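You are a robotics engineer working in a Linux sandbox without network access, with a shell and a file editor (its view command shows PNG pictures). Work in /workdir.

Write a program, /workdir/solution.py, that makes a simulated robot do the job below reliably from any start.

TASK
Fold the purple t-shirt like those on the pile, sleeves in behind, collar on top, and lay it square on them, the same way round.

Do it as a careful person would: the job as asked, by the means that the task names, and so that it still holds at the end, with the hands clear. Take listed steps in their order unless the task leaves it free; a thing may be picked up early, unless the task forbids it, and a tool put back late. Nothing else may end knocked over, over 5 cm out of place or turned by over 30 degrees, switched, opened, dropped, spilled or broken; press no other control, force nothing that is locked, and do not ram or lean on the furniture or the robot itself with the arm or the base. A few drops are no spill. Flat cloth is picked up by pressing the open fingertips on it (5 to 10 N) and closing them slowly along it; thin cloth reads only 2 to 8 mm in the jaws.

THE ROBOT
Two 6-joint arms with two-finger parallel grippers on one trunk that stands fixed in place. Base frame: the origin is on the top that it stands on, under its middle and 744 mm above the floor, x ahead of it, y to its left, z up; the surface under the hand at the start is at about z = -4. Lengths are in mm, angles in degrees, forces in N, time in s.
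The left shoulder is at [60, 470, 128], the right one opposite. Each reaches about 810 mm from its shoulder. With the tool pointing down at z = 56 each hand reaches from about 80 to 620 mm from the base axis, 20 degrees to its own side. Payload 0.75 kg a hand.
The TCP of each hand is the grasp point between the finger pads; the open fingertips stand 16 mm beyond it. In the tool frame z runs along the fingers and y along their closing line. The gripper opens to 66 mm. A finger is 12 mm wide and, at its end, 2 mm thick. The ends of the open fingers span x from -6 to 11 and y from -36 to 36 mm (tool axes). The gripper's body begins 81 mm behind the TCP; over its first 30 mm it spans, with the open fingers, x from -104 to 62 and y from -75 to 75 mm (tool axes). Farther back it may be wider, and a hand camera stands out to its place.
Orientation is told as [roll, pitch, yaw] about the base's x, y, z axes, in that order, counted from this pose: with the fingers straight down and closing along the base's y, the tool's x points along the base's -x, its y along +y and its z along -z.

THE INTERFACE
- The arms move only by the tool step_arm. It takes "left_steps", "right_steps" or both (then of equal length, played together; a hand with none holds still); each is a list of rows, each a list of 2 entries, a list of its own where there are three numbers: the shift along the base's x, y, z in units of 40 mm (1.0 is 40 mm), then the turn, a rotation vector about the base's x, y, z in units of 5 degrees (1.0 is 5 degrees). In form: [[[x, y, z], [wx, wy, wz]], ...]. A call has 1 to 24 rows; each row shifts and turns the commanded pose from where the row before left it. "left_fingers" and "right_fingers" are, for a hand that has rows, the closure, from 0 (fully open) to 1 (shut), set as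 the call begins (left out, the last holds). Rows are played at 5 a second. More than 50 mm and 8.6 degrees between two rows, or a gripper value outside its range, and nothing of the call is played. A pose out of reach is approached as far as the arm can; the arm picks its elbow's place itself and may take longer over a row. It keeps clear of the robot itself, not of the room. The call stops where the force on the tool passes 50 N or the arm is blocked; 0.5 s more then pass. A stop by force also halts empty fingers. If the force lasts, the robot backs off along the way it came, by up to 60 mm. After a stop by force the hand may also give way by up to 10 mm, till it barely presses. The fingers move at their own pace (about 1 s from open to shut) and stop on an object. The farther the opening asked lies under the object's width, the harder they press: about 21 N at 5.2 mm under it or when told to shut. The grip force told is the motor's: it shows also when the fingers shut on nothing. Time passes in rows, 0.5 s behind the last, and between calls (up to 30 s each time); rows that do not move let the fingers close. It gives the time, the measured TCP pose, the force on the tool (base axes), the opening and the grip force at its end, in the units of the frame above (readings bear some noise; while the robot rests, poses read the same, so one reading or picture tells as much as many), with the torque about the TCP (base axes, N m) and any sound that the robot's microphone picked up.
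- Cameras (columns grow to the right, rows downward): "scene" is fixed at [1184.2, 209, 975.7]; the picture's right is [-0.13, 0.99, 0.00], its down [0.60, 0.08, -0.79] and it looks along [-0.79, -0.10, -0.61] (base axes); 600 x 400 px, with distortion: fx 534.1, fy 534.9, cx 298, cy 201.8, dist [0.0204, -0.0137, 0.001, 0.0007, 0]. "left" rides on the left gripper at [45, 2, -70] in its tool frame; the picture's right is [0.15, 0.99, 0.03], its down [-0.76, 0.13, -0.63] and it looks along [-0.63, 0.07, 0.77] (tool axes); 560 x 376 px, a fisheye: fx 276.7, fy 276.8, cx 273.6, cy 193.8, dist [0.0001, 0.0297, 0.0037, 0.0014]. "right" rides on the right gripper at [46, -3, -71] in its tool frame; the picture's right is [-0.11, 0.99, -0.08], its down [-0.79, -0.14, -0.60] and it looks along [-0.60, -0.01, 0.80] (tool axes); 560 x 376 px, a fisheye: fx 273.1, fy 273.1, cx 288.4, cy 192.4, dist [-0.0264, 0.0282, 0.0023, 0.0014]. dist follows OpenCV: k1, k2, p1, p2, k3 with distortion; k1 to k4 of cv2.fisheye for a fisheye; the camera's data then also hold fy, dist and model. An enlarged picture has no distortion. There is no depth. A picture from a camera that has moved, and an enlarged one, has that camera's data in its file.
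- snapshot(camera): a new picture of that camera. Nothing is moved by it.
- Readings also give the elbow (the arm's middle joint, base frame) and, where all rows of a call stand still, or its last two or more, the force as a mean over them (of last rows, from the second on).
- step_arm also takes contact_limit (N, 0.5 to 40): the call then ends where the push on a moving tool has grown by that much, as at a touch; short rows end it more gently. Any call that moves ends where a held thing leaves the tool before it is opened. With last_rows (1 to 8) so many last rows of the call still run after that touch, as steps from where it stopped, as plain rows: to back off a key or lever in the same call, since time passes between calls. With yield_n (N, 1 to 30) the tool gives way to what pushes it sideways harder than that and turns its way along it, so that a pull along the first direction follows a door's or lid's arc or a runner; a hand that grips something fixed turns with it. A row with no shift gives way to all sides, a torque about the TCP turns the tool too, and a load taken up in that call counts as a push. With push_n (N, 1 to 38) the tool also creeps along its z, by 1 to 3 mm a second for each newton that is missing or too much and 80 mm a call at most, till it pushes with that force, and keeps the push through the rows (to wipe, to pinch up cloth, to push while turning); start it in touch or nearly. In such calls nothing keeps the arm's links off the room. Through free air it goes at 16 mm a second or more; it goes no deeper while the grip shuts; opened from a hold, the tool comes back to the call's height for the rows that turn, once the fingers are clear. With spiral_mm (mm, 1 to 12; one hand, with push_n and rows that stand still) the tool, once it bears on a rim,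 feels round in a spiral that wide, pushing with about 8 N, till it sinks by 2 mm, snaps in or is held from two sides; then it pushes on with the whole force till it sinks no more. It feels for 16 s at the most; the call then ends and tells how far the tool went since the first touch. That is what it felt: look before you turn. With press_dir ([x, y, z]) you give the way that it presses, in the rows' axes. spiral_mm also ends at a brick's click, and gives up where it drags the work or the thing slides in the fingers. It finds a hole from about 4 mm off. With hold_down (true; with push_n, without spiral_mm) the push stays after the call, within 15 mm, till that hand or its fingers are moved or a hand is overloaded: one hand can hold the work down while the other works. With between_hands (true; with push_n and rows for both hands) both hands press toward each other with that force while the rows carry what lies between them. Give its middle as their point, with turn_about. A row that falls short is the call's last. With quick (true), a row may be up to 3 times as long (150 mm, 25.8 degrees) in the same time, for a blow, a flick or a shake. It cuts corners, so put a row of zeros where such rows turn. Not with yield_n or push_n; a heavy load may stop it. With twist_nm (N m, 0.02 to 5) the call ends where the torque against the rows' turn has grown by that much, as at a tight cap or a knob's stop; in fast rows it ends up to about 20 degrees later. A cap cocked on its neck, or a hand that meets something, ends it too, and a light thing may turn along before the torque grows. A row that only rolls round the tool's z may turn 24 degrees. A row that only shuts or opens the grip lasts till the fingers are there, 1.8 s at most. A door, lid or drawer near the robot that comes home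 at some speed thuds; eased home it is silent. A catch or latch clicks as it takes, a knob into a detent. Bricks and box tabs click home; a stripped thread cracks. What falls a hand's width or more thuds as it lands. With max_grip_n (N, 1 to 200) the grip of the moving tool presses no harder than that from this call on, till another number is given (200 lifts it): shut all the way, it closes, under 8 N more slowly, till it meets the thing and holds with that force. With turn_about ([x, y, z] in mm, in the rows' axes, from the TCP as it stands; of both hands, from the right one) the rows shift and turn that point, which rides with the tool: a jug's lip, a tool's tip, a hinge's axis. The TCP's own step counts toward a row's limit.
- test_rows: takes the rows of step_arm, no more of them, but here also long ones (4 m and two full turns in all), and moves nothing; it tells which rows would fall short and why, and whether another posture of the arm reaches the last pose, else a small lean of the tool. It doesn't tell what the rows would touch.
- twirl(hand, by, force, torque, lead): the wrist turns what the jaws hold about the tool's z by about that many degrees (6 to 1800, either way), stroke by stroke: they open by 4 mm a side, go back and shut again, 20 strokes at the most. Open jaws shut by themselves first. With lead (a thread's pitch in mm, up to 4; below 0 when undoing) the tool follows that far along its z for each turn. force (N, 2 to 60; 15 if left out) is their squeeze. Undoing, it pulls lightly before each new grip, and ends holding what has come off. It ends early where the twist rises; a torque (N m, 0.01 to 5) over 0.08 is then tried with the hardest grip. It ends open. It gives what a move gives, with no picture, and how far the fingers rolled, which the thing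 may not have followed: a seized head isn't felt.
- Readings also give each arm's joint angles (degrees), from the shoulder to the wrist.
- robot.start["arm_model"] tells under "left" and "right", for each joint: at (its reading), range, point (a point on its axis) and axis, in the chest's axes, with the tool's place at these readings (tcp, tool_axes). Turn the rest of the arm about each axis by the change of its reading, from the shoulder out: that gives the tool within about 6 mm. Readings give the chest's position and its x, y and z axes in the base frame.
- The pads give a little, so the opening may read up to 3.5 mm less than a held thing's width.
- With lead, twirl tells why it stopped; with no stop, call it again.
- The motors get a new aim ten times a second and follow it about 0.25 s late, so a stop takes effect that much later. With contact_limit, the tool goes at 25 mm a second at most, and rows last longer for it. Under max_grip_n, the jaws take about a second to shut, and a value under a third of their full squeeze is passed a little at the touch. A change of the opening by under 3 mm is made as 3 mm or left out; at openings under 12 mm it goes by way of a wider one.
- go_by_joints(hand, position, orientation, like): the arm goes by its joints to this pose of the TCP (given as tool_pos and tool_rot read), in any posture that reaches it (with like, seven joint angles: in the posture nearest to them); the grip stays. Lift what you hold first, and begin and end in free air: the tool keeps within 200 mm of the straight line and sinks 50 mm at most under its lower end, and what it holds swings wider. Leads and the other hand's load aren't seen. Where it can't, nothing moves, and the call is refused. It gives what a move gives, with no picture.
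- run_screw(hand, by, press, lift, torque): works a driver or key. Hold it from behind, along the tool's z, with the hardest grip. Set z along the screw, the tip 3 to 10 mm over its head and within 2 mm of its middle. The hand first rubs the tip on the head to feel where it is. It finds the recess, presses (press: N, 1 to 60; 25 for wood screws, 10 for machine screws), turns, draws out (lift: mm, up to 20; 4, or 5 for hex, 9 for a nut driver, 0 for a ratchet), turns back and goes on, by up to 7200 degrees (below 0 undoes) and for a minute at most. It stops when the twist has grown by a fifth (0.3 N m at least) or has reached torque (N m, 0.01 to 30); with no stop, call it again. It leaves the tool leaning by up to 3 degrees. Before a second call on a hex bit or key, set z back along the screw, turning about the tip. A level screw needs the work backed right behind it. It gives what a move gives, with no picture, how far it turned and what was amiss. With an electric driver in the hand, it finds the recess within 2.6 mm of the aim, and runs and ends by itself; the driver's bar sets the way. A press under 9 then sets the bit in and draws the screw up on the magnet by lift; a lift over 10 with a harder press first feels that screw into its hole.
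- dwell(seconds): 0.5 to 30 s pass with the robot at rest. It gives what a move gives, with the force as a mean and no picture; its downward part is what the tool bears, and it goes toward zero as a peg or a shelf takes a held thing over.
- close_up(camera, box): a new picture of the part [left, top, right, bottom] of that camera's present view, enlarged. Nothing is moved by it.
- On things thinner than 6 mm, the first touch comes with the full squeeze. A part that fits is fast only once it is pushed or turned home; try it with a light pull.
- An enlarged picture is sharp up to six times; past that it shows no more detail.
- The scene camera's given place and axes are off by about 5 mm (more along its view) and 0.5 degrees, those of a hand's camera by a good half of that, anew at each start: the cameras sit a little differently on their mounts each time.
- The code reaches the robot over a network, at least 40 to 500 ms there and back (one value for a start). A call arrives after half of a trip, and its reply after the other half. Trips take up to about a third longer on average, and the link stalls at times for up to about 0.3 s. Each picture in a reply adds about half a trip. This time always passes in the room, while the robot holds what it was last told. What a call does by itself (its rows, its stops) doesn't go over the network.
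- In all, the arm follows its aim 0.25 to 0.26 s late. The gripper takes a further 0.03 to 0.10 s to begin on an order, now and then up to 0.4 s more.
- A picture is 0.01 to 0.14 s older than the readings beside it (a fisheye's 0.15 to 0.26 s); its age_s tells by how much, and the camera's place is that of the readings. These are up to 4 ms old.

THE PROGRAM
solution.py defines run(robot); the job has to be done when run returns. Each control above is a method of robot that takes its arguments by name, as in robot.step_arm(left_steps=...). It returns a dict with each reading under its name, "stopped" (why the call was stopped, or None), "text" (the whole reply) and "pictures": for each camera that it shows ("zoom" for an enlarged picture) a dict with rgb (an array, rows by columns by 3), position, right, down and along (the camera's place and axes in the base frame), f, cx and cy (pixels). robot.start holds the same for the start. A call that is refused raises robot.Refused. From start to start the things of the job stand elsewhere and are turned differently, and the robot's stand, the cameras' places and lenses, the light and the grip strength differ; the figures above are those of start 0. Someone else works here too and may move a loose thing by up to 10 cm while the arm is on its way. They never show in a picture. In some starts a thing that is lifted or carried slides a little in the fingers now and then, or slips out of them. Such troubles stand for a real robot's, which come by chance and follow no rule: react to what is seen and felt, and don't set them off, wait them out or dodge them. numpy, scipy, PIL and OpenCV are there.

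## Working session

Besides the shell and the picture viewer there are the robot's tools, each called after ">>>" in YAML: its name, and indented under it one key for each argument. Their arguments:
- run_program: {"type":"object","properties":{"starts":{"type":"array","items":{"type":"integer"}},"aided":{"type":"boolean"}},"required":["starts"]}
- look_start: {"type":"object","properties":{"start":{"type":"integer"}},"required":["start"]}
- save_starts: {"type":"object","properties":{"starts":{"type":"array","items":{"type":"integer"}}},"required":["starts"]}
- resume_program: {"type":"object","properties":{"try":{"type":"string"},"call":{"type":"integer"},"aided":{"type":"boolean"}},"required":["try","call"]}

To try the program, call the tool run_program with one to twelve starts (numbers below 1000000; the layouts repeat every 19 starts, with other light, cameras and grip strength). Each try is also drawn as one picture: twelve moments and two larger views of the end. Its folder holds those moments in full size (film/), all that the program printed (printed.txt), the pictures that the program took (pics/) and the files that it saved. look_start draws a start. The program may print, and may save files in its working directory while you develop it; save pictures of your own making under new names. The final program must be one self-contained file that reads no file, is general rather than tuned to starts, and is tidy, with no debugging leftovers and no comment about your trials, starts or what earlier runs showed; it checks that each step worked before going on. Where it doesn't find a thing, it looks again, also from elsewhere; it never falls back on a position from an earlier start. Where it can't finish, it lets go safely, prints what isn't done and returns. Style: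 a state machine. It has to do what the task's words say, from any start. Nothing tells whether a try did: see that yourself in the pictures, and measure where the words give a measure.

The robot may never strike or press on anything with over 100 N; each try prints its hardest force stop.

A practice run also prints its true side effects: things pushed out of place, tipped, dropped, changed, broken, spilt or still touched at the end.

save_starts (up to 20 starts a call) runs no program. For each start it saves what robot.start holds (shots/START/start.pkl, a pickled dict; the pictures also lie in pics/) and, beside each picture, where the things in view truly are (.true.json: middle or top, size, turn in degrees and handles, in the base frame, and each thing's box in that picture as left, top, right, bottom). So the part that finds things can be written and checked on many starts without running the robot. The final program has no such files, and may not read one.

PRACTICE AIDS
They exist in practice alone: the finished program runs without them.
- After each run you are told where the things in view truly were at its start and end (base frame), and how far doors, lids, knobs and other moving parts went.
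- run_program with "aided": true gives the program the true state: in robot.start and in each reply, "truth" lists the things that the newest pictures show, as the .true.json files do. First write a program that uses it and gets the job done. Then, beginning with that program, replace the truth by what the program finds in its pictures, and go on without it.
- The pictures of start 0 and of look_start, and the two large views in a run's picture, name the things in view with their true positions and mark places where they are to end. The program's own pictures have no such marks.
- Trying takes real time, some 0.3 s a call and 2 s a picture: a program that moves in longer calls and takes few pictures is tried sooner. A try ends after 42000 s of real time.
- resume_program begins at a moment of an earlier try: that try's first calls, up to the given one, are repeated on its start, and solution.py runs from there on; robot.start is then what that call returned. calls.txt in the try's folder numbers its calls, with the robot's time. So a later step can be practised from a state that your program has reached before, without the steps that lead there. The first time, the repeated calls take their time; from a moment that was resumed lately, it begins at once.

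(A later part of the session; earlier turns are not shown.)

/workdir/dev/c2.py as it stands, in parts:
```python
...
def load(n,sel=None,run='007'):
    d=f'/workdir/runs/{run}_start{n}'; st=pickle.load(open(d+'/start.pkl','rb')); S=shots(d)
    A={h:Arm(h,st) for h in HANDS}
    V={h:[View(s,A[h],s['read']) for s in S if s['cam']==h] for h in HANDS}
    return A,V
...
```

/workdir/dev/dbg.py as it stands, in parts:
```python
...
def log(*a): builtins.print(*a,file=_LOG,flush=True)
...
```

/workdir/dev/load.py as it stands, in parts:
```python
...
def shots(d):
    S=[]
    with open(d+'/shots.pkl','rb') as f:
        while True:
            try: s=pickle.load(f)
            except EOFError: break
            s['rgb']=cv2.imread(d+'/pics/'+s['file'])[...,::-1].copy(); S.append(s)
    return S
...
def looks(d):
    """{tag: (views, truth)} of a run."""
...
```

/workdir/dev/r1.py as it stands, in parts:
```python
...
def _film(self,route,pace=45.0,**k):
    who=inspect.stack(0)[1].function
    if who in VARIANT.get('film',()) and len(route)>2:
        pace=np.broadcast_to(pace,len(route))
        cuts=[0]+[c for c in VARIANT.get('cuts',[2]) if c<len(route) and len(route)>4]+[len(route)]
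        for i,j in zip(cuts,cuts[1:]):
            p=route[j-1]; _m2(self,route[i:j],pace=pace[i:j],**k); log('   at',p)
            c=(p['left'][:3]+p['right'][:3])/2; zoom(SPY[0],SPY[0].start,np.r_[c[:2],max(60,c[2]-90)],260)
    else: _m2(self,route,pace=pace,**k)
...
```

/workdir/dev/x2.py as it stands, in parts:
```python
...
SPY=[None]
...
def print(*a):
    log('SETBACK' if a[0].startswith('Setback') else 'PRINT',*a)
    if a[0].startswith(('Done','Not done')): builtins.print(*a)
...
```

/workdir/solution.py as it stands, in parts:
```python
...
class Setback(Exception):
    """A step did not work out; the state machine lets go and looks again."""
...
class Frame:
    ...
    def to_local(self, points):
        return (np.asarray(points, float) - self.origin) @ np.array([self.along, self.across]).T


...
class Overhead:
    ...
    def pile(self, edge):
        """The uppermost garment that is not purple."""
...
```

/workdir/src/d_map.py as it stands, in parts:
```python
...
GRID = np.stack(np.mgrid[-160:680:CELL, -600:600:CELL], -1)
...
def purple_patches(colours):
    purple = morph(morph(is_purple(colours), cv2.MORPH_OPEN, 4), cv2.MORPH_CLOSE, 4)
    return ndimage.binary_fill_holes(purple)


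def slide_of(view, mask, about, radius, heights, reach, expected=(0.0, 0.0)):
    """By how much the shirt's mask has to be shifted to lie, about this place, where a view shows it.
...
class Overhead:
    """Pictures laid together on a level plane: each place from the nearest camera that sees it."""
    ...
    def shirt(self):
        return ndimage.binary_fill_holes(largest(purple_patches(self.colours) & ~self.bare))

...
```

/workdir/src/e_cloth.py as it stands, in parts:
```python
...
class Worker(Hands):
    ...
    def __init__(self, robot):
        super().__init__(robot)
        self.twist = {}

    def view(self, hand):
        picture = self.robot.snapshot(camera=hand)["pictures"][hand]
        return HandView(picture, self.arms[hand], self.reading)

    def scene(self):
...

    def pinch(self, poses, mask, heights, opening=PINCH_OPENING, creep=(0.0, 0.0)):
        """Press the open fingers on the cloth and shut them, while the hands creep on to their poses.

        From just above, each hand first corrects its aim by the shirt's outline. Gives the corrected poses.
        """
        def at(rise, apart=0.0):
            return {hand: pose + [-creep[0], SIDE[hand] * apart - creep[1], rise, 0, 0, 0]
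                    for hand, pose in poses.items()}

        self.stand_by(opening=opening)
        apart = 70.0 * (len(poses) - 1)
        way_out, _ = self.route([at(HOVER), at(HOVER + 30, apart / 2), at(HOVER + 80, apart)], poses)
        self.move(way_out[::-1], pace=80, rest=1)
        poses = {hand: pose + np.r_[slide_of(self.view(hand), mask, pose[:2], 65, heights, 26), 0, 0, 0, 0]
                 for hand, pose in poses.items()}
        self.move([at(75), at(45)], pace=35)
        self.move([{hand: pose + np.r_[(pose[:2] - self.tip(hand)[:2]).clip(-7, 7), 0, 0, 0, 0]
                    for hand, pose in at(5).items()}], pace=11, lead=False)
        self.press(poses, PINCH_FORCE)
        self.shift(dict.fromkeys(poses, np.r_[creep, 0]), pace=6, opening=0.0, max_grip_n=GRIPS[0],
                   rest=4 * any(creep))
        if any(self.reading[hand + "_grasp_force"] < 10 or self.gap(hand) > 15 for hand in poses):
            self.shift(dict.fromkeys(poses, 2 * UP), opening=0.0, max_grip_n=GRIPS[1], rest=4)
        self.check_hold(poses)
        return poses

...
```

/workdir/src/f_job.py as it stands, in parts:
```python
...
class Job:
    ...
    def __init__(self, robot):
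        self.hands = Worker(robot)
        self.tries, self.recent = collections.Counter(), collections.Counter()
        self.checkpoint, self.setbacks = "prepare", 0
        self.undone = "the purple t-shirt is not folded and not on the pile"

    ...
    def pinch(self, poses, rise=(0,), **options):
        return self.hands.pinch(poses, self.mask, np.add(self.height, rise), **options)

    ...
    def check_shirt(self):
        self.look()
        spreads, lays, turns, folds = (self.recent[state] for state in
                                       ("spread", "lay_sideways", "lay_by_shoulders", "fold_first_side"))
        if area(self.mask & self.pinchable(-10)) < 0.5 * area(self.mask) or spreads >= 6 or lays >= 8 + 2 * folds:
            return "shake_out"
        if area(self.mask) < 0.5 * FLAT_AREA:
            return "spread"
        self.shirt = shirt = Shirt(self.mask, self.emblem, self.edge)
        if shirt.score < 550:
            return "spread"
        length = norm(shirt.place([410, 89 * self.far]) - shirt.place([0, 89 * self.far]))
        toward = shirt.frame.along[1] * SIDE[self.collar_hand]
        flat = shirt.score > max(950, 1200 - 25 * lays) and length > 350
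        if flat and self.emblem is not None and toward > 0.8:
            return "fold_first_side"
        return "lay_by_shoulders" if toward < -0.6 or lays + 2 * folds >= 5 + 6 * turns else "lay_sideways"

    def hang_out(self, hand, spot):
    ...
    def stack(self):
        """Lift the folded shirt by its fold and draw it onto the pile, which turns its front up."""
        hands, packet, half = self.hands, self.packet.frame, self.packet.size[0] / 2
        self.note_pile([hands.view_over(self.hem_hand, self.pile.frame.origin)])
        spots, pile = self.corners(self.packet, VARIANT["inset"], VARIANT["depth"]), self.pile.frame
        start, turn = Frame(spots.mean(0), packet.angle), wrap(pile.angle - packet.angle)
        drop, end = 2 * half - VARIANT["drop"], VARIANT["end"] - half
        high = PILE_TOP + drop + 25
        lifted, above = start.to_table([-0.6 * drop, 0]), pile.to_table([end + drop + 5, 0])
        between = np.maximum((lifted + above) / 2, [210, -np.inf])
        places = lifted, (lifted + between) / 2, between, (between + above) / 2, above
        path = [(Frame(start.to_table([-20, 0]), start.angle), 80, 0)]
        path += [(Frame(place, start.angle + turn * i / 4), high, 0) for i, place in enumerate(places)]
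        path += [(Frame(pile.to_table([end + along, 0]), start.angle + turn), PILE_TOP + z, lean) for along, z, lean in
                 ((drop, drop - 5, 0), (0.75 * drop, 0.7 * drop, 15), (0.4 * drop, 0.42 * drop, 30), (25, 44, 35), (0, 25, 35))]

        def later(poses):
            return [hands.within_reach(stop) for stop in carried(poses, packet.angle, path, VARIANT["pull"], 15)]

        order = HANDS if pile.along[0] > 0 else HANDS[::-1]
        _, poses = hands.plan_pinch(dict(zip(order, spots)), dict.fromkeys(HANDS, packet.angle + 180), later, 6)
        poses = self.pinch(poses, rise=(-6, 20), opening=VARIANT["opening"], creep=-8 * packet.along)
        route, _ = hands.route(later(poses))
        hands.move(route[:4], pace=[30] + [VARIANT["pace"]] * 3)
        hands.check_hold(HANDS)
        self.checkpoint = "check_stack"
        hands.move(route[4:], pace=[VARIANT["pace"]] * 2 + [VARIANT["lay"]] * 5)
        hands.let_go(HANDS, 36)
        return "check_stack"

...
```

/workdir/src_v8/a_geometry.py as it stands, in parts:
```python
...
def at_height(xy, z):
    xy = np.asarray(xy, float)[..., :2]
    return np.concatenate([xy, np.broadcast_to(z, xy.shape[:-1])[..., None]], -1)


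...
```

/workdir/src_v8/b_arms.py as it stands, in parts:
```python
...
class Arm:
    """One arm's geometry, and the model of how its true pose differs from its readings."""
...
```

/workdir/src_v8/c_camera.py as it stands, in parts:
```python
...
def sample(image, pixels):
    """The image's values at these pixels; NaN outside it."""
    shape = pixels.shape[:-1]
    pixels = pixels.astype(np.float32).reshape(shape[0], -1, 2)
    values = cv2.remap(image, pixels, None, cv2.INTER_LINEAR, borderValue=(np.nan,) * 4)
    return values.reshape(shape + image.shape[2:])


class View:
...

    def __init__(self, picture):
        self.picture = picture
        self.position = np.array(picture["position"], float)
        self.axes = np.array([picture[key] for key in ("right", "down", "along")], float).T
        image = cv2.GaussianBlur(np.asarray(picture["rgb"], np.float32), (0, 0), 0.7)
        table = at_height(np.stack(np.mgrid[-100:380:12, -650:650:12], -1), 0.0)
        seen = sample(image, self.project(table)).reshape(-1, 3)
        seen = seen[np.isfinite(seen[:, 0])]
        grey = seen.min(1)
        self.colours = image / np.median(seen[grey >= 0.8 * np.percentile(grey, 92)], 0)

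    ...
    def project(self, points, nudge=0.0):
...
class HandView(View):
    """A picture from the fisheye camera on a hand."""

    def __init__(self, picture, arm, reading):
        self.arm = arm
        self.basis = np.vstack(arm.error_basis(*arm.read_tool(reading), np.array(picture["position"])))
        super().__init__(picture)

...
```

View /workdir/m.png

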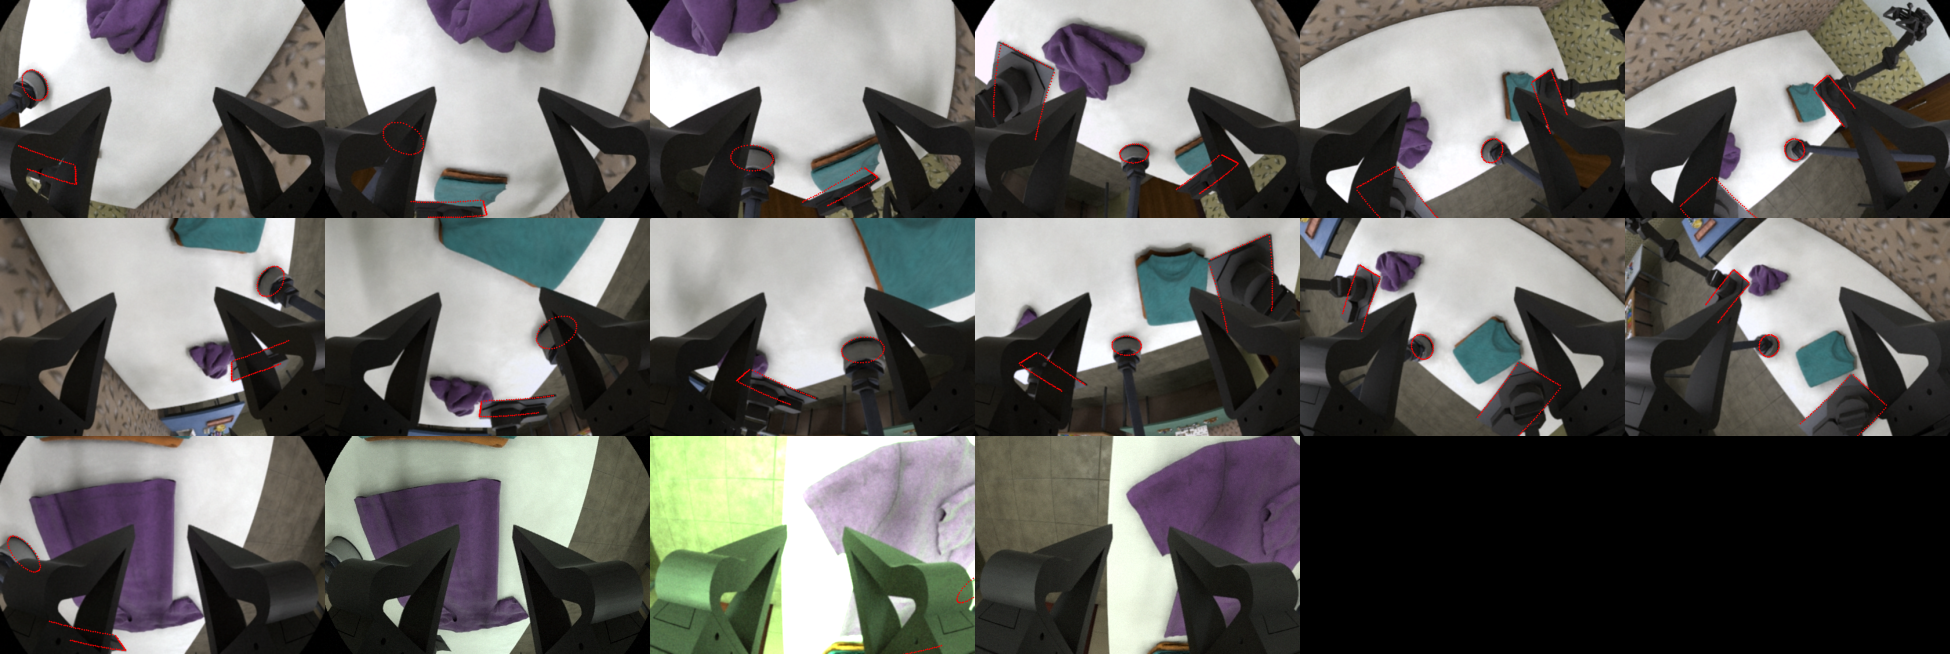

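```bash
cd /workdir/dev && cat > t30.py <<'E'
from load import *
from t29 import calviews
def corner_err(V,T):
    """offset of the seen outline from the true sleeve tip and hem corner"""
    m=purple_patches(np.nan_to_num(sample(V.colours,V.project(at_height(GRID,0.)))))
    return m
if __name__=='__main__':
  d='/workdir/runs/027_start224'; st=pickle.load(open(d+'/start.pkl','rb')); E=pickle.load(open(d+'/errors.pkl','rb')); W=[]
  for x in shots(d)[:70]:
    if x['cam']=='right':
        A=Arm(x['cam'],st); A.errors=E[x['cam']]; V=HandView(x,A,x['read']); W.append(('h' if 'pinch' in x['who'] else '')+str((cv2.GaussianBlur(np.float32(x['rgb']),(0,0),.7)/V.colours)[180,280].round().astype(int)))
  print(*W)
  for d in sorted(glob.glob('/workdir/runs/02[67]_start*')):
    L=looks(d); t=[k for k in L if 'fold_first' in k][0]; V,T=L[t]; m=Overhead(V[:1],0.).shirt(); m=Overhead([v for v in V if v.arm.name=='right'],0.).shirt(); c=GRID[m].mean(0)
    print(d[-3:],int(d[-3:])%19,'z %.0f'%min(p[2] for p in T['own_corners']),[v.arm.name[0]+str(slide_of(v,m,c,170,[0.],20)) for v in V])
E
python t30.py 2>/dev/null
```

```text
[223 230 211] [214 221 203] [196 203 186] [203 212 194] [211 219 199] [208 215 196] [228 237 218] [212 220 200] [239 248 228] [214 221 202] h[220 229 209] [235 244 224] [215 222 203] h[170 175 158] [208 215 196] [214 221 202] h[190 196 180] [200 207 189] [221 228 208] h[172 178 163] [220 228 208] [199 206 188] h[103  79 109] [227 236 217] [212 219 200] h[196 203 186] [227 234 214] [198 204 186] h[100  77 105] [226 235 216] [196 202 185] h[209 216 198] [202 208 190] [220 227 207] h[94 71 99]
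209 0 z 4 ['r[0. 0.]', 'l[-2.  2.]', 'r[-2.  0.]', 'l[-2.  0.]']
210 1 z -5 ['r[0. 0.]', 'l[0. 2.]', 'r[-2.  2.]', 'l[-2. -2.]']
211 2 z 4 ['r[0. 0.]', 'l[-2.  2.]', 'r[-2.  2.]', 'l[-2. -2.]']
212 3 z -3 ['r[0. 0.]', 'l[2. 4.]', 'r[0. 2.]', 'l[-2.  0.]']
213 4 z -2 ['r[0. 0.]', 'l[6. 4.]', 'r[0. 0.]', 'l[2. 4.]']
214 5 z -8 ['r[0. 0.]', 'l[-2.  0.]', 'r[0. 0.]', 'l[-2.  2.]']
215 6 z -2 ['r[0. 0.]', 'l[0. 0.]', 'r[0. 0.]', 'l[-2. -4.]']
216 7 z 0 ['r[0. 0.]', 'l[-2. -2.]', 'r[-2.  2.]', 'l[-4. -2.]']
217 8 z 1 ['r[0. 0.]', 'l[ 2. -4.]', 'r[-4.  0.]', 'l[-2. -2.]']
218 9 z -9 ['r[0. 0.]', 'l[4. 2.]', 'r[-2.  0.]', 'l[0. 2.]']
220 11 z -4 ['r[0. 0.]', 'l[0. 2.]', 'r[-2.  0.]', 'l[0. 0.]']
221 12 z -7 ['r[0. 0.]', 'l[0. 4.]', 'r[-2.  2.]', 'l[2. 2.]']
222 13 z 4 ['r[0. 0.]', 'l[2. 2.]', 'r[-2.  0.]', 'l[0. 0.]']
224 15 z 2 ['r[0. 0.]', 'l[-2.  0.]', 'r[-2.  0.]', 'l[-2. -4.]']
225 16 z 1 ['r[0. 0.]', 'l[0. 0.]', 'r[0. 0.]', 'l[-2. -2.]']
226 17 z -1 ['r[0. 0.]', 'l[2. 2.]', 'r[-2.  2.]', 'l[2. 0.]']
227 18 z -4 ['r[0. 0.]', 'l[-2. -4.]', 'r[0. 0.]', 'l[-2. -6.]']
229 1 z -6 ['r[0. 0.]', 'l[-4.  2.]', 'r[0. 0.]', 'l[-6. -2.]']
233 5 z -5 ['r[0. 0.]', 'l[-2.  4.]', 'r[-2. -2.]', 'l[0. 4.]']
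234 6 z -1 ['r[0. 0.]', 'l[0. 0.]', 'r[0. 2.]', 'l[-2. -2.]']
235 7 z 1 ['r[0. 0.]', 'l[0. 0.]', 'r[-2.  4.]', 'l[-4.  0.]']
236 8 z 0 ['r[0. 0.]', 'l[0. 0.]', 'r[-2.  0.]', 'l[-2. -2.]']
240 12 z -7 ['r[0. 0.]', 'l[2. 8.]', 'r[-2.  2.]', 'l[0. 4.]']
244 16 z 5 ['r[0. 0.]', 'l[0. 0.]', 'r[-2.  2.]', 'l[ 0. -2.]']
```

```bash
cd /workdir && python - <<'E'
def rep(a,b):
    global s
    assert s.count(a)>=1,a
    s=s.replace(a,b)
p='src/c_camera.py'; s=open(p).read()
rep('''    def __init__(self, picture):
        self.picture''','''    def __init__(self, picture, white=None):
        self.picture''')
rep('''0.7)
        table = ''','''0.7)
        self.white = self.table_white(image) if white is None else white
        self.colours = image / self.white

    def table_white(self, image):
        table = ''')
rep("self.colours = image / np.median(","return np.median(")
rep("def __init__(self, picture, arm, reading):","def __init__(self, picture, arm, reading, white=None):")
rep("super().__init__(picture)","super().__init__(picture, white)")
open(p,'w').write(s)
p='src/e_cloth.py'; s=open(p).read()
rep("        self.twist = {}\n","        self.twist, self.whites = {}, {}\n")
rep('''    def view(self, hand):
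        picture = self.robot.snapshot(camera=hand)["pictures"][hand]
        return HandView(picture, self.arms[hand], self.reading)
''','''    def view(self, hand, low=False):
        """A hand's picture. A low one may show too little of the table, so it keeps the last white."""
        picture = self.robot.snapshot(camera=hand)["pictures"][hand]
        view = HandView(picture, self.arms[hand], self.reading, self.whites[hand] if low else None)
        self.whites[hand] = view.white
        return view
''')
rep('''        poses = {hand: pose + np.r_[slide_of(self.view(hand), mask, pose[:2], 65, heights, 26), 0, 0, 0, 0]
                 for hand, pose in poses.items()}
''','''        slides = {hand: slide_of(self.view(hand, low=True), mask, poses[hand][:2], 65, heights, 26) for hand in poses}
        if np.abs(list(slides.values())).max() > 24 and wary:
            raise Setback("the shirt no longer lies where it was seen")
        poses = {hand: pose + np.r_[slides[hand], 0, 0, 0, 0] for hand, pose in poses.items()}
''')
rep("mask, heights, opening","mask, heights, wary, opening")
open(p,'w').write(s)
p='src/f_job.py'; s=open(p).read()
rep("np.add(self.height, rise), **options","np.add(self.height, rise), wary=not self.setbacks, **options")
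rep('''        if flat and self.emblem is not None and toward > 0.8:
            return "fold_first_side"
        return "lay_by_shoulders" if toward < -0.6 or lays + 2 * folds >= 5 + 6 * turns else "lay_sideways"
''','''        stuck = self.face_up and lays + 2 * folds - 6 * turns >= (8 if flat else 5)
        if stuck or toward < -0.6:
            return "lay_by_shoulders"
        return "fold_first_side" if flat and self.emblem is not None and toward > 0.8 else "lay_sideways"
''')
rep("((drop, drop - 5, 0), (0.75 * drop, 0.7 * drop, 15), (0.4 * drop, 0.42 * drop, 30), (25, 44, 35), (0, 25, 35))]",'eval(VARIANT["path"])]')
open(p,'w').write(s)
p='dev/r1.py'; s=open(p).read()
rep("log('   at',p)\n","\n")
rep("max(60,c[2]-90)],260)","max(60,c[2]-90)],260); F=SPY[1].pile.frame; T=SPY[0].shirt(); loc=lambda p:np.r_[F.to_local(p[:2]),p[2]].round().astype(int); log('AT hand',loc(c),'neck',loc(T['neck']),'hem',loc(T['own_corners'][0]),loc(T['own_corners'][1]),'pile',[loc(t['centre']) for t in SPY[0].truth if 'folded' in t['name']][:1])")
open(p,'w').write(s)
E
cat > dev/e19.py <<'E'
VARIANT={}
WALL=4500
P0='(drop,drop-5,0),(.75*drop,.7*drop,15),(.4*drop,.42*drop,30),(25,44,35),(0,25,35)'
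P1='(drop,drop,0),(.55*drop,.72*drop,15),(.26*drop,.42*drop,30),(14,44,35),(0,25,35)'
def variant(n):
    k=int(os.getcwd().split('runs/')[-1][:3]) if 'runs/' in os.getcwd() else 0
    v=dict(old='027',state='check_packet',film=['stack'],cuts=[3,4,5,6],cycles=1,most=1,inset=20,depth=17,drop=15,end=25,pull=2,opening=42,pace=30,lay=18,path=P0)
    v.update({29:dict(path=P1)}.get(k,{})); return v
E
cat src/*.py dev/dbg.py dev/x2.py dev/r1.py dev/e19.py > solution.py; for s in 236 225 240 234 235; do echo $s $(grep -B1 'STATE check_packet' runs/027_start$s/log.txt | head -1 | cut -c1-50); done; grep -E '^(15[0-9]) ' runs/027_start236/calls.txt | cut -c1-40
```

```text
236 #159 _m<let_go<halve w2062 t229.7 L [110, -50, 161
225 #158 _m<let_go<halve w2041 t217.4 L [268, -72, 163
240 #172 _m<let_go<halve w2575 t226.0 L [245, -73, 169
234 #187 _m<let_go<halve w2692 t288.4 L [141, 159, 168
235 #193 _m<let_go<halve w2695 t292.1 L [117, 133, 179
150 212.7 s snapshot
151 213.1 s snapshot
152 214.6 s step_arm
153 216.2 s step_arm
154 217.9 s step_arm
155 220.9 s step_arm
156 221.1 s snapshot
157 226.6 s step_arm
158 228.0 s step_arm
159 229.7 s step_arm
```

>>> resume_program:
  try: "027_start236"
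  call: 159
  aided: true

```text
start 236: the program ran to its end; ended at 286 s after 41 calls; force stops 0; side effects: none; picture: runs/028_start236/film.png
truly, at the start (base frame, mm): purple t-shirt middle [112.0, -152.0, 25.0], its own corners (two of the hem, then the upper outer ends) [[99.0, -138.0, 0.0], [105.0, -205.0, 1.0], [109.0, -247.0, 5.0], [85.0, -57.0, 0.0]], the middle of its top edge [62.0, -256.0, 1.0], 24% lying open; folded t-shirt middle [123.0, 239.0, 30.0], turned 107.0 degrees; folded t-shirt middle [114.0, 233.0, 9.0], turned 104.0 degrees
truly, at the end (base frame, mm): purple t-shirt middle [130.0, 250.0, 57.0], its own corners (two of the hem, then the upper outer ends) [[94.0, 168.0, 43.0], [48.0, 261.0, 48.0], [105.0, 209.0, 64.0], [73.0, 289.0, 72.0]], the middle of its top edge [22.0, 224.0, 31.0], 26% lying open; folded t-shirt middle [150.0, 245.0, 30.0], turned 109.0 degrees; folded t-shirt middle [141.0, 240.0, 9.0], turned 106.0 degrees
Done: the purple t-shirt lies folded on the pile.
```

>>> resume_program:
  try: "027_start236"
  call: 159
  aided: true

```text
start 236: the program ran to its end; ended at 288 s after 42 calls; force stops 0; side effects: none; picture: runs/029_start236/film.png
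truly, at the start (base frame, mm): purple t-shirt middle [112.0, -152.0, 25.0], its own corners (two of the hem, then the upper outer ends) [[99.0, -138.0, 0.0], [105.0, -205.0, 1.0], [109.0, -247.0, 5.0], [85.0, -57.0, 0.0]], the middle of its top edge [62.0, -256.0, 1.0], 24% lying open; folded t-shirt middle [123.0, 239.0, 30.0], turned 107.0 degrees; folded t-shirt middle [114.0, 233.0, 9.0], turned 104.0 degrees
truly, at the end (base frame, mm): purple t-shirt middle [131.0, 251.0, 57.0], its own corners (two of the hem, then the upper outer ends) [[80.0, 168.0, 45.0], [48.0, 264.0, 46.0], [112.0, 207.0, 64.0], [79.0, 295.0, 73.0]], the middle of its top edge [18.0, 220.0, 42.0], 26% lying open; folded t-shirt middle [129.0, 241.0, 30.0], turned 110.0 degrees; folded t-shirt middle [121.0, 236.0, 9.0], turned 107.0 degrees
Done: the purple t-shirt lies folded on the pile.
```

```bash
cd /workdir/dev && grep -h -E '^AT' ../runs/02[89]_start236/log.txt | sed 's/array//g; s/  */ /g'; cat v8.py; python v8.py 028 029
```

```text
AT hand [-20 196 256] neck [-35 165 51] hem [ 10 234 67] [-75 186 78] pile [([ 7, 0, 30])]
AT hand [114 0 226] neck [151 -33 27] hem [107 48 42] [119 -49 48] pile [([ 7, 0, 30])]
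AT hand [ 66 0 173] neck [146 -29 3] hem [105 48 42] [107 -48 43] pile [([ 7, 0, 30])]
AT hand [ -2 0 118] neck [145 -30 6] hem [103 49 42] [105 -49 44] pile [([ 7, 0, 30])]
AT hand [-54 0 81] neck [126 -19 25] hem [75 56 43] [ 86 -45 47] pile [([-5, 1, 30])]
AT hand [-79 0 62] neck [107 -17 35] hem [56 58 44] [ 70 -44 49] pile [([-20, 2, 30])]
AT hand [-19 196 257] neck [-35 171 52] hem [ 13 232 69] [-77 189 83] pile [([ 8, 0, 30])]
AT hand [115 0 232] neck [146 -32 32] hem [101 44 42] [113 -52 56] pile [([ 8, 0, 30])]
AT hand [ 27 0 177] neck [136 -28 15] hem [101 43 42] [ 89 -53 43] pile [([ 8, 0, 30])]
AT hand [-29 0 119] neck [135 -27 19] hem [97 47 43] [ 87 -53 44] pile [([ 8, 0, 30])]
AT hand [-66 0 81] neck [124 -18 39] hem [82 52 47] [ 77 -50 46] pile [([ 8, 0, 30])]
AT hand [-80 0 62] neck [112 -14 43] hem [70 54 47] [ 71 -47 46] pile [([ 2, 0, 30])]
"""v8.py dirs...: zooms and the close pile view of resumed tries"""
import sys
dirs=sys.argv[1:]; sys.argv=['','none','1']
src=open('/workdir/dev/v6.py').read().split('for s in starts:')[0]; exec(src)
rows=[]
for n in dirs:
    d=glob.glob(f'/workdir/runs/{n}*')[0]; P=pile_view(d,0.9); h=P.shape[0]
    Z=[cv2.resize(cv2.imread(f),(int(h*1.5),h),interpolation=cv2.INTER_AREA)[:,20:-20] for f in sorted(glob.glob(d+'/pics/*zoom.png'))]
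    r=np.hstack(Z+[P]); cv2.putText(r,n,(3,13),0,.5,(0,255,255),1); rows.append(r)
    print(n,[l.strip() for l in open(d+'/log.txt') if l.startswith(('CHECK','SETBACK'))][-1])
w=max(r.shape[1] for r in rows); grid([np.pad(r,((0,0),(0,w-r.shape[1]),(0,0))) for r in rows],1)
028 CHECK edge=5 size=7 turned=1 sticking=13 print=15 print's=112 collar=3 ok
029 CHECK edge=7 size=13 turned=2 sticking=9 print=15 print's=119 collar=3 ok
```

View /workdir/m.png

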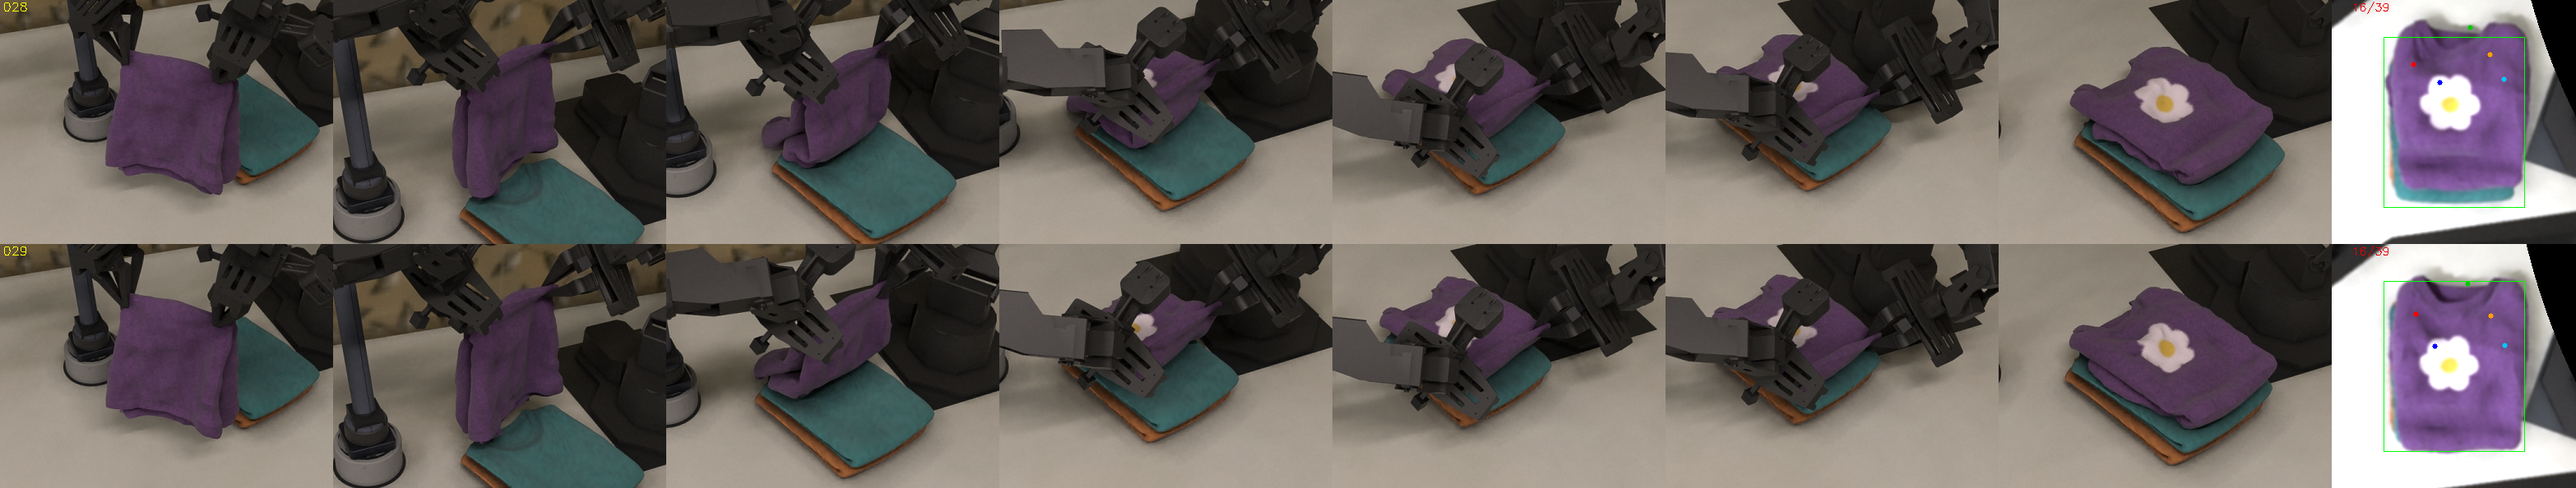

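```bash
cd /workdir && python - <<'E'
p='dev/e19.py'; s=open(p).read()
s=s.replace("def variant","P2='(drop-38,drop+5,0),(.45*drop,.72*drop,15),(.18*drop,.42*drop,30),(10,44,35),(0,25,35)'\nP3='(drop-38,drop+5,10),(.45*drop,.72*drop,30),(.18*drop,.42*drop,45),(10,44,55),(0,22,55)'\ndef variant")
s=s.replace("path=P0)","path=P2)").replace("{29:dict(path=P1)}","{31:dict(path=P3,end=21)}").replace("cuts=[3,4,5,6]","cuts=[3,5]")
open(p,'w').write(s)
E
cat src/*.py dev/dbg.py dev/x2.py dev/r1.py dev/e19.py > solution.py
```

```text
(no output)
```

>>> resume_program:
  try: "027_start236"
  call: 159
  aided: true

```text
start 236: the program ran to its end; ended at 289 s after 42 calls; force stops 0; side effects: none; picture: runs/030_start236/film.png
truly, at the start (base frame, mm): purple t-shirt middle [112.0, -152.0, 25.0], its own corners (two of the hem, then the upper outer ends) [[99.0, -138.0, 0.0], [105.0, -205.0, 1.0], [109.0, -247.0, 5.0], [85.0, -57.0, 0.0]], the middle of its top edge [62.0, -256.0, 1.0], 24% lying open; folded t-shirt middle [123.0, 239.0, 30.0], turned 107.0 degrees; folded t-shirt middle [114.0, 233.0, 9.0], turned 104.0 degrees
truly, at the end (base frame, mm): purple t-shirt middle [139.0, 256.0, 59.0], its own corners (two of the hem, then the upper outer ends) [[100.0, 160.0, 43.0], [72.0, 285.0, 46.0], [118.0, 224.0, 52.0], [78.0, 291.0, 64.0]], the middle of its top edge [17.0, 230.0, 43.0], 27% lying open; folded t-shirt middle [124.0, 239.0, 30.0], turned 107.0 degrees; folded t-shirt middle [115.0, 232.0, 9.0], turned 104.0 degrees
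Done: the purple t-shirt lies folded on the pile.
```

>>> resume_program:
  try: "027_start236"
  call: 159
  aided: true

```text
start 236: the program ran to its end; ended at 287 s after 41 calls; force stops 0; side effects: none; picture: runs/031_start236/film.png
truly, at the start (base frame, mm): purple t-shirt middle [112.0, -152.0, 25.0], its own corners (two of the hem, then the upper outer ends) [[99.0, -138.0, 0.0], [105.0, -205.0, 1.0], [109.0, -247.0, 5.0], [85.0, -57.0, 0.0]], the middle of its top edge [62.0, -256.0, 1.0], 24% lying open; folded t-shirt middle [123.0, 239.0, 30.0], turned 107.0 degrees; folded t-shirt middle [114.0, 233.0, 9.0], turned 104.0 degrees
truly, at the end (base frame, mm): purple t-shirt middle [138.0, 259.0, 58.0], its own corners (two of the hem, then the upper outer ends) [[98.0, 165.0, 42.0], [74.0, 293.0, 45.0], [115.0, 223.0, 52.0], [78.0, 295.0, 63.0]], the middle of its top edge [14.0, 229.0, 43.0], 27% lying open; folded t-shirt middle [124.0, 239.0, 30.0], turned 107.0 degrees; folded t-shirt middle [119.0, 234.0, 9.0], turned 106.0 degrees
Done: the purple t-shirt lies folded on the pile.
```

>>> resume_program:
  try: "027_start225"
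  call: 158
  aided: true

```text
start 225: the program ran to its end; ended at 269 s after 38 calls; force stops 0; side effects: none; picture: runs/032_start225/film.png
truly, at the start (base frame, mm): purple t-shirt middle [259.0, -211.0, 24.0], its own corners (two of the hem, then the upper outer ends) [[243.0, -202.0, 0.0], [265.0, -264.0, 0.0], [280.0, -304.0, 4.0], [207.0, -127.0, 0.0]], the middle of its top edge [238.0, -324.0, 0.0], 24% lying open; folded t-shirt middle [274.0, 292.0, 30.0], turned 110.0 degrees; folded t-shirt middle [265.0, 285.0, 9.0], turned 108.0 degrees
truly, at the end (base frame, mm): purple t-shirt middle [291.0, 311.0, 61.0], its own corners (two of the hem, then the upper outer ends) [[244.0, 223.0, 46.0], [217.0, 325.0, 42.0], [280.0, 260.0, 48.0], [236.0, 350.0, 68.0]], the middle of its top edge [180.0, 269.0, 43.0], 24% lying open; folded t-shirt middle [268.0, 286.0, 30.0], turned 112.0 degrees; folded t-shirt middle [260.0, 279.0, 9.0], turned 109.0 degrees
Done: the purple t-shirt lies folded on the pile.
```

>>> resume_program:
  try: "027_start234"
  call: 187
  aided: true

```text
start 234: the program ran to its end; ended at 353 s after 42 calls; force stops 0; side effects: none; picture: runs/033_start234/film.png
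truly, at the start (base frame, mm): purple t-shirt middle [210.0, 207.0, 23.0], its own corners (two of the hem, then the upper outer ends) [[228.0, 201.0, -2.0], [192.0, 257.0, -2.0], [169.0, 292.0, 2.0], [279.0, 136.0, -2.0]], the middle of its top edge [206.0, 322.0, -2.0], 24% lying open; folded t-shirt middle [288.0, -322.0, 28.0], turned -68.0 degrees; folded t-shirt middle [296.0, -309.0, 7.0], turned -71.0 degrees
truly, at the end (base frame, mm): purple t-shirt middle [252.0, -333.0, 57.0], its own corners (two of the hem, then the upper outer ends) [[268.0, -260.0, 44.0], [346.0, -387.0, 40.0], [282.0, -279.0, 59.0], [272.0, -341.0, 43.0]], the middle of its top edge [369.0, -284.0, 43.0], 28% lying open; folded t-shirt middle [288.0, -322.0, 28.0], turned -68.0 degrees; folded t-shirt middle [296.0, -309.0, 7.0], turned -71.0 degrees
Done: the purple t-shirt lies folded on the pile.
```

```bash
cd /workdir/dev && grep -h -E '^AT' ../runs/03[0-3]_start*/log.txt | sed 's/array//g; s/  */ /g'; python v8.py 030 031 032 033
```

```text
AT hand [-19 196 256] neck [-32 166 50] hem [ 19 238 65] [-73 185 76] pile [([ 8, 0, 30])]
AT hand [ 77 0 236] neck [121 -36 41] hem [75 53 45] [ 73 -51 59] pile [([ 8, 0, 30])]
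AT hand [-45 0 119] neck [120 -33 44] hem [59 66 47] [ 46 -61 45] pile [([ 8, 0, 30])]
AT hand [-80 0 62] neck [111 -25 43] hem [54 67 43] [ 43 -60 46] pile [([ 8, 0, 30])]
AT hand [-20 195 256] neck [-34 164 51] hem [ 9 234 66] [-79 185 78] pile [([ 8, 0, 30])]
AT hand [ 73 0 236] neck [128 -27 42] hem [69 49 45] [ 62 -51 58] pile [([ 8, 0, 30])]
AT hand [-49 0 119] neck [128 -26 39] hem [60 61 43] [ 41 -67 45] pile [([ 8, 0, 30])]
AT hand [-84 0 59] neck [112 -20 43] hem [50 65 42] [ 38 -64 45] pile [([ 5, 2, 30])]
AT hand [138 169 257] neck [131 142 55] hem [177 193 63] [ 73 144 93] pile [([ 4, 2, 30])]
AT hand [ 77 0 237] neck [107 -24 44] hem [59 46 52] [ 69 -62 70] pile [([ 4, 2, 30])]
AT hand [-45 0 119] neck [ 97 -20 42] hem [51 48 45] [ 37 -54 42] pile [([ 4, 2, 30])]
AT hand [-80 0 62] neck [ 88 -14 43] hem [47 53 46] [ 33 -51 42] pile [([ 2, 3, 30])]
AT hand [107 195 253] neck [114 186 59] hem [135 232 75] [ 25 181 62] pile [([12, 1, 28])]
AT hand [ 75 0 233] neck [110 5 43] hem [47 57 66] [ 47 -73 43] pile [([12, 1, 28])]
AT hand [-44 0 117] neck [106 4 47] hem [18 64 43] [ 42 -82 40] pile [([12, 1, 28])]
AT hand [-78 0 62] neck [101 5 43] hem [17 65 45] [ 41 -82 41] pile [([12, 1, 28])]
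030 CHECK edge=14 size=16 turned=-1 sticking=5 print=19 print's=124 collar=-3 ok
031 CHECK edge=16 size=9 turned=-2 sticking=4 print=16 print's=122 collar=0 ok
032 CHECK edge=11 size=2 turned=2 sticking=9 print=5 print's=116 collar=0 ok
033 CHECK edge=18 size=17 turned=1 sticking=9 print=-13 print's=127 collar=0 ok
```

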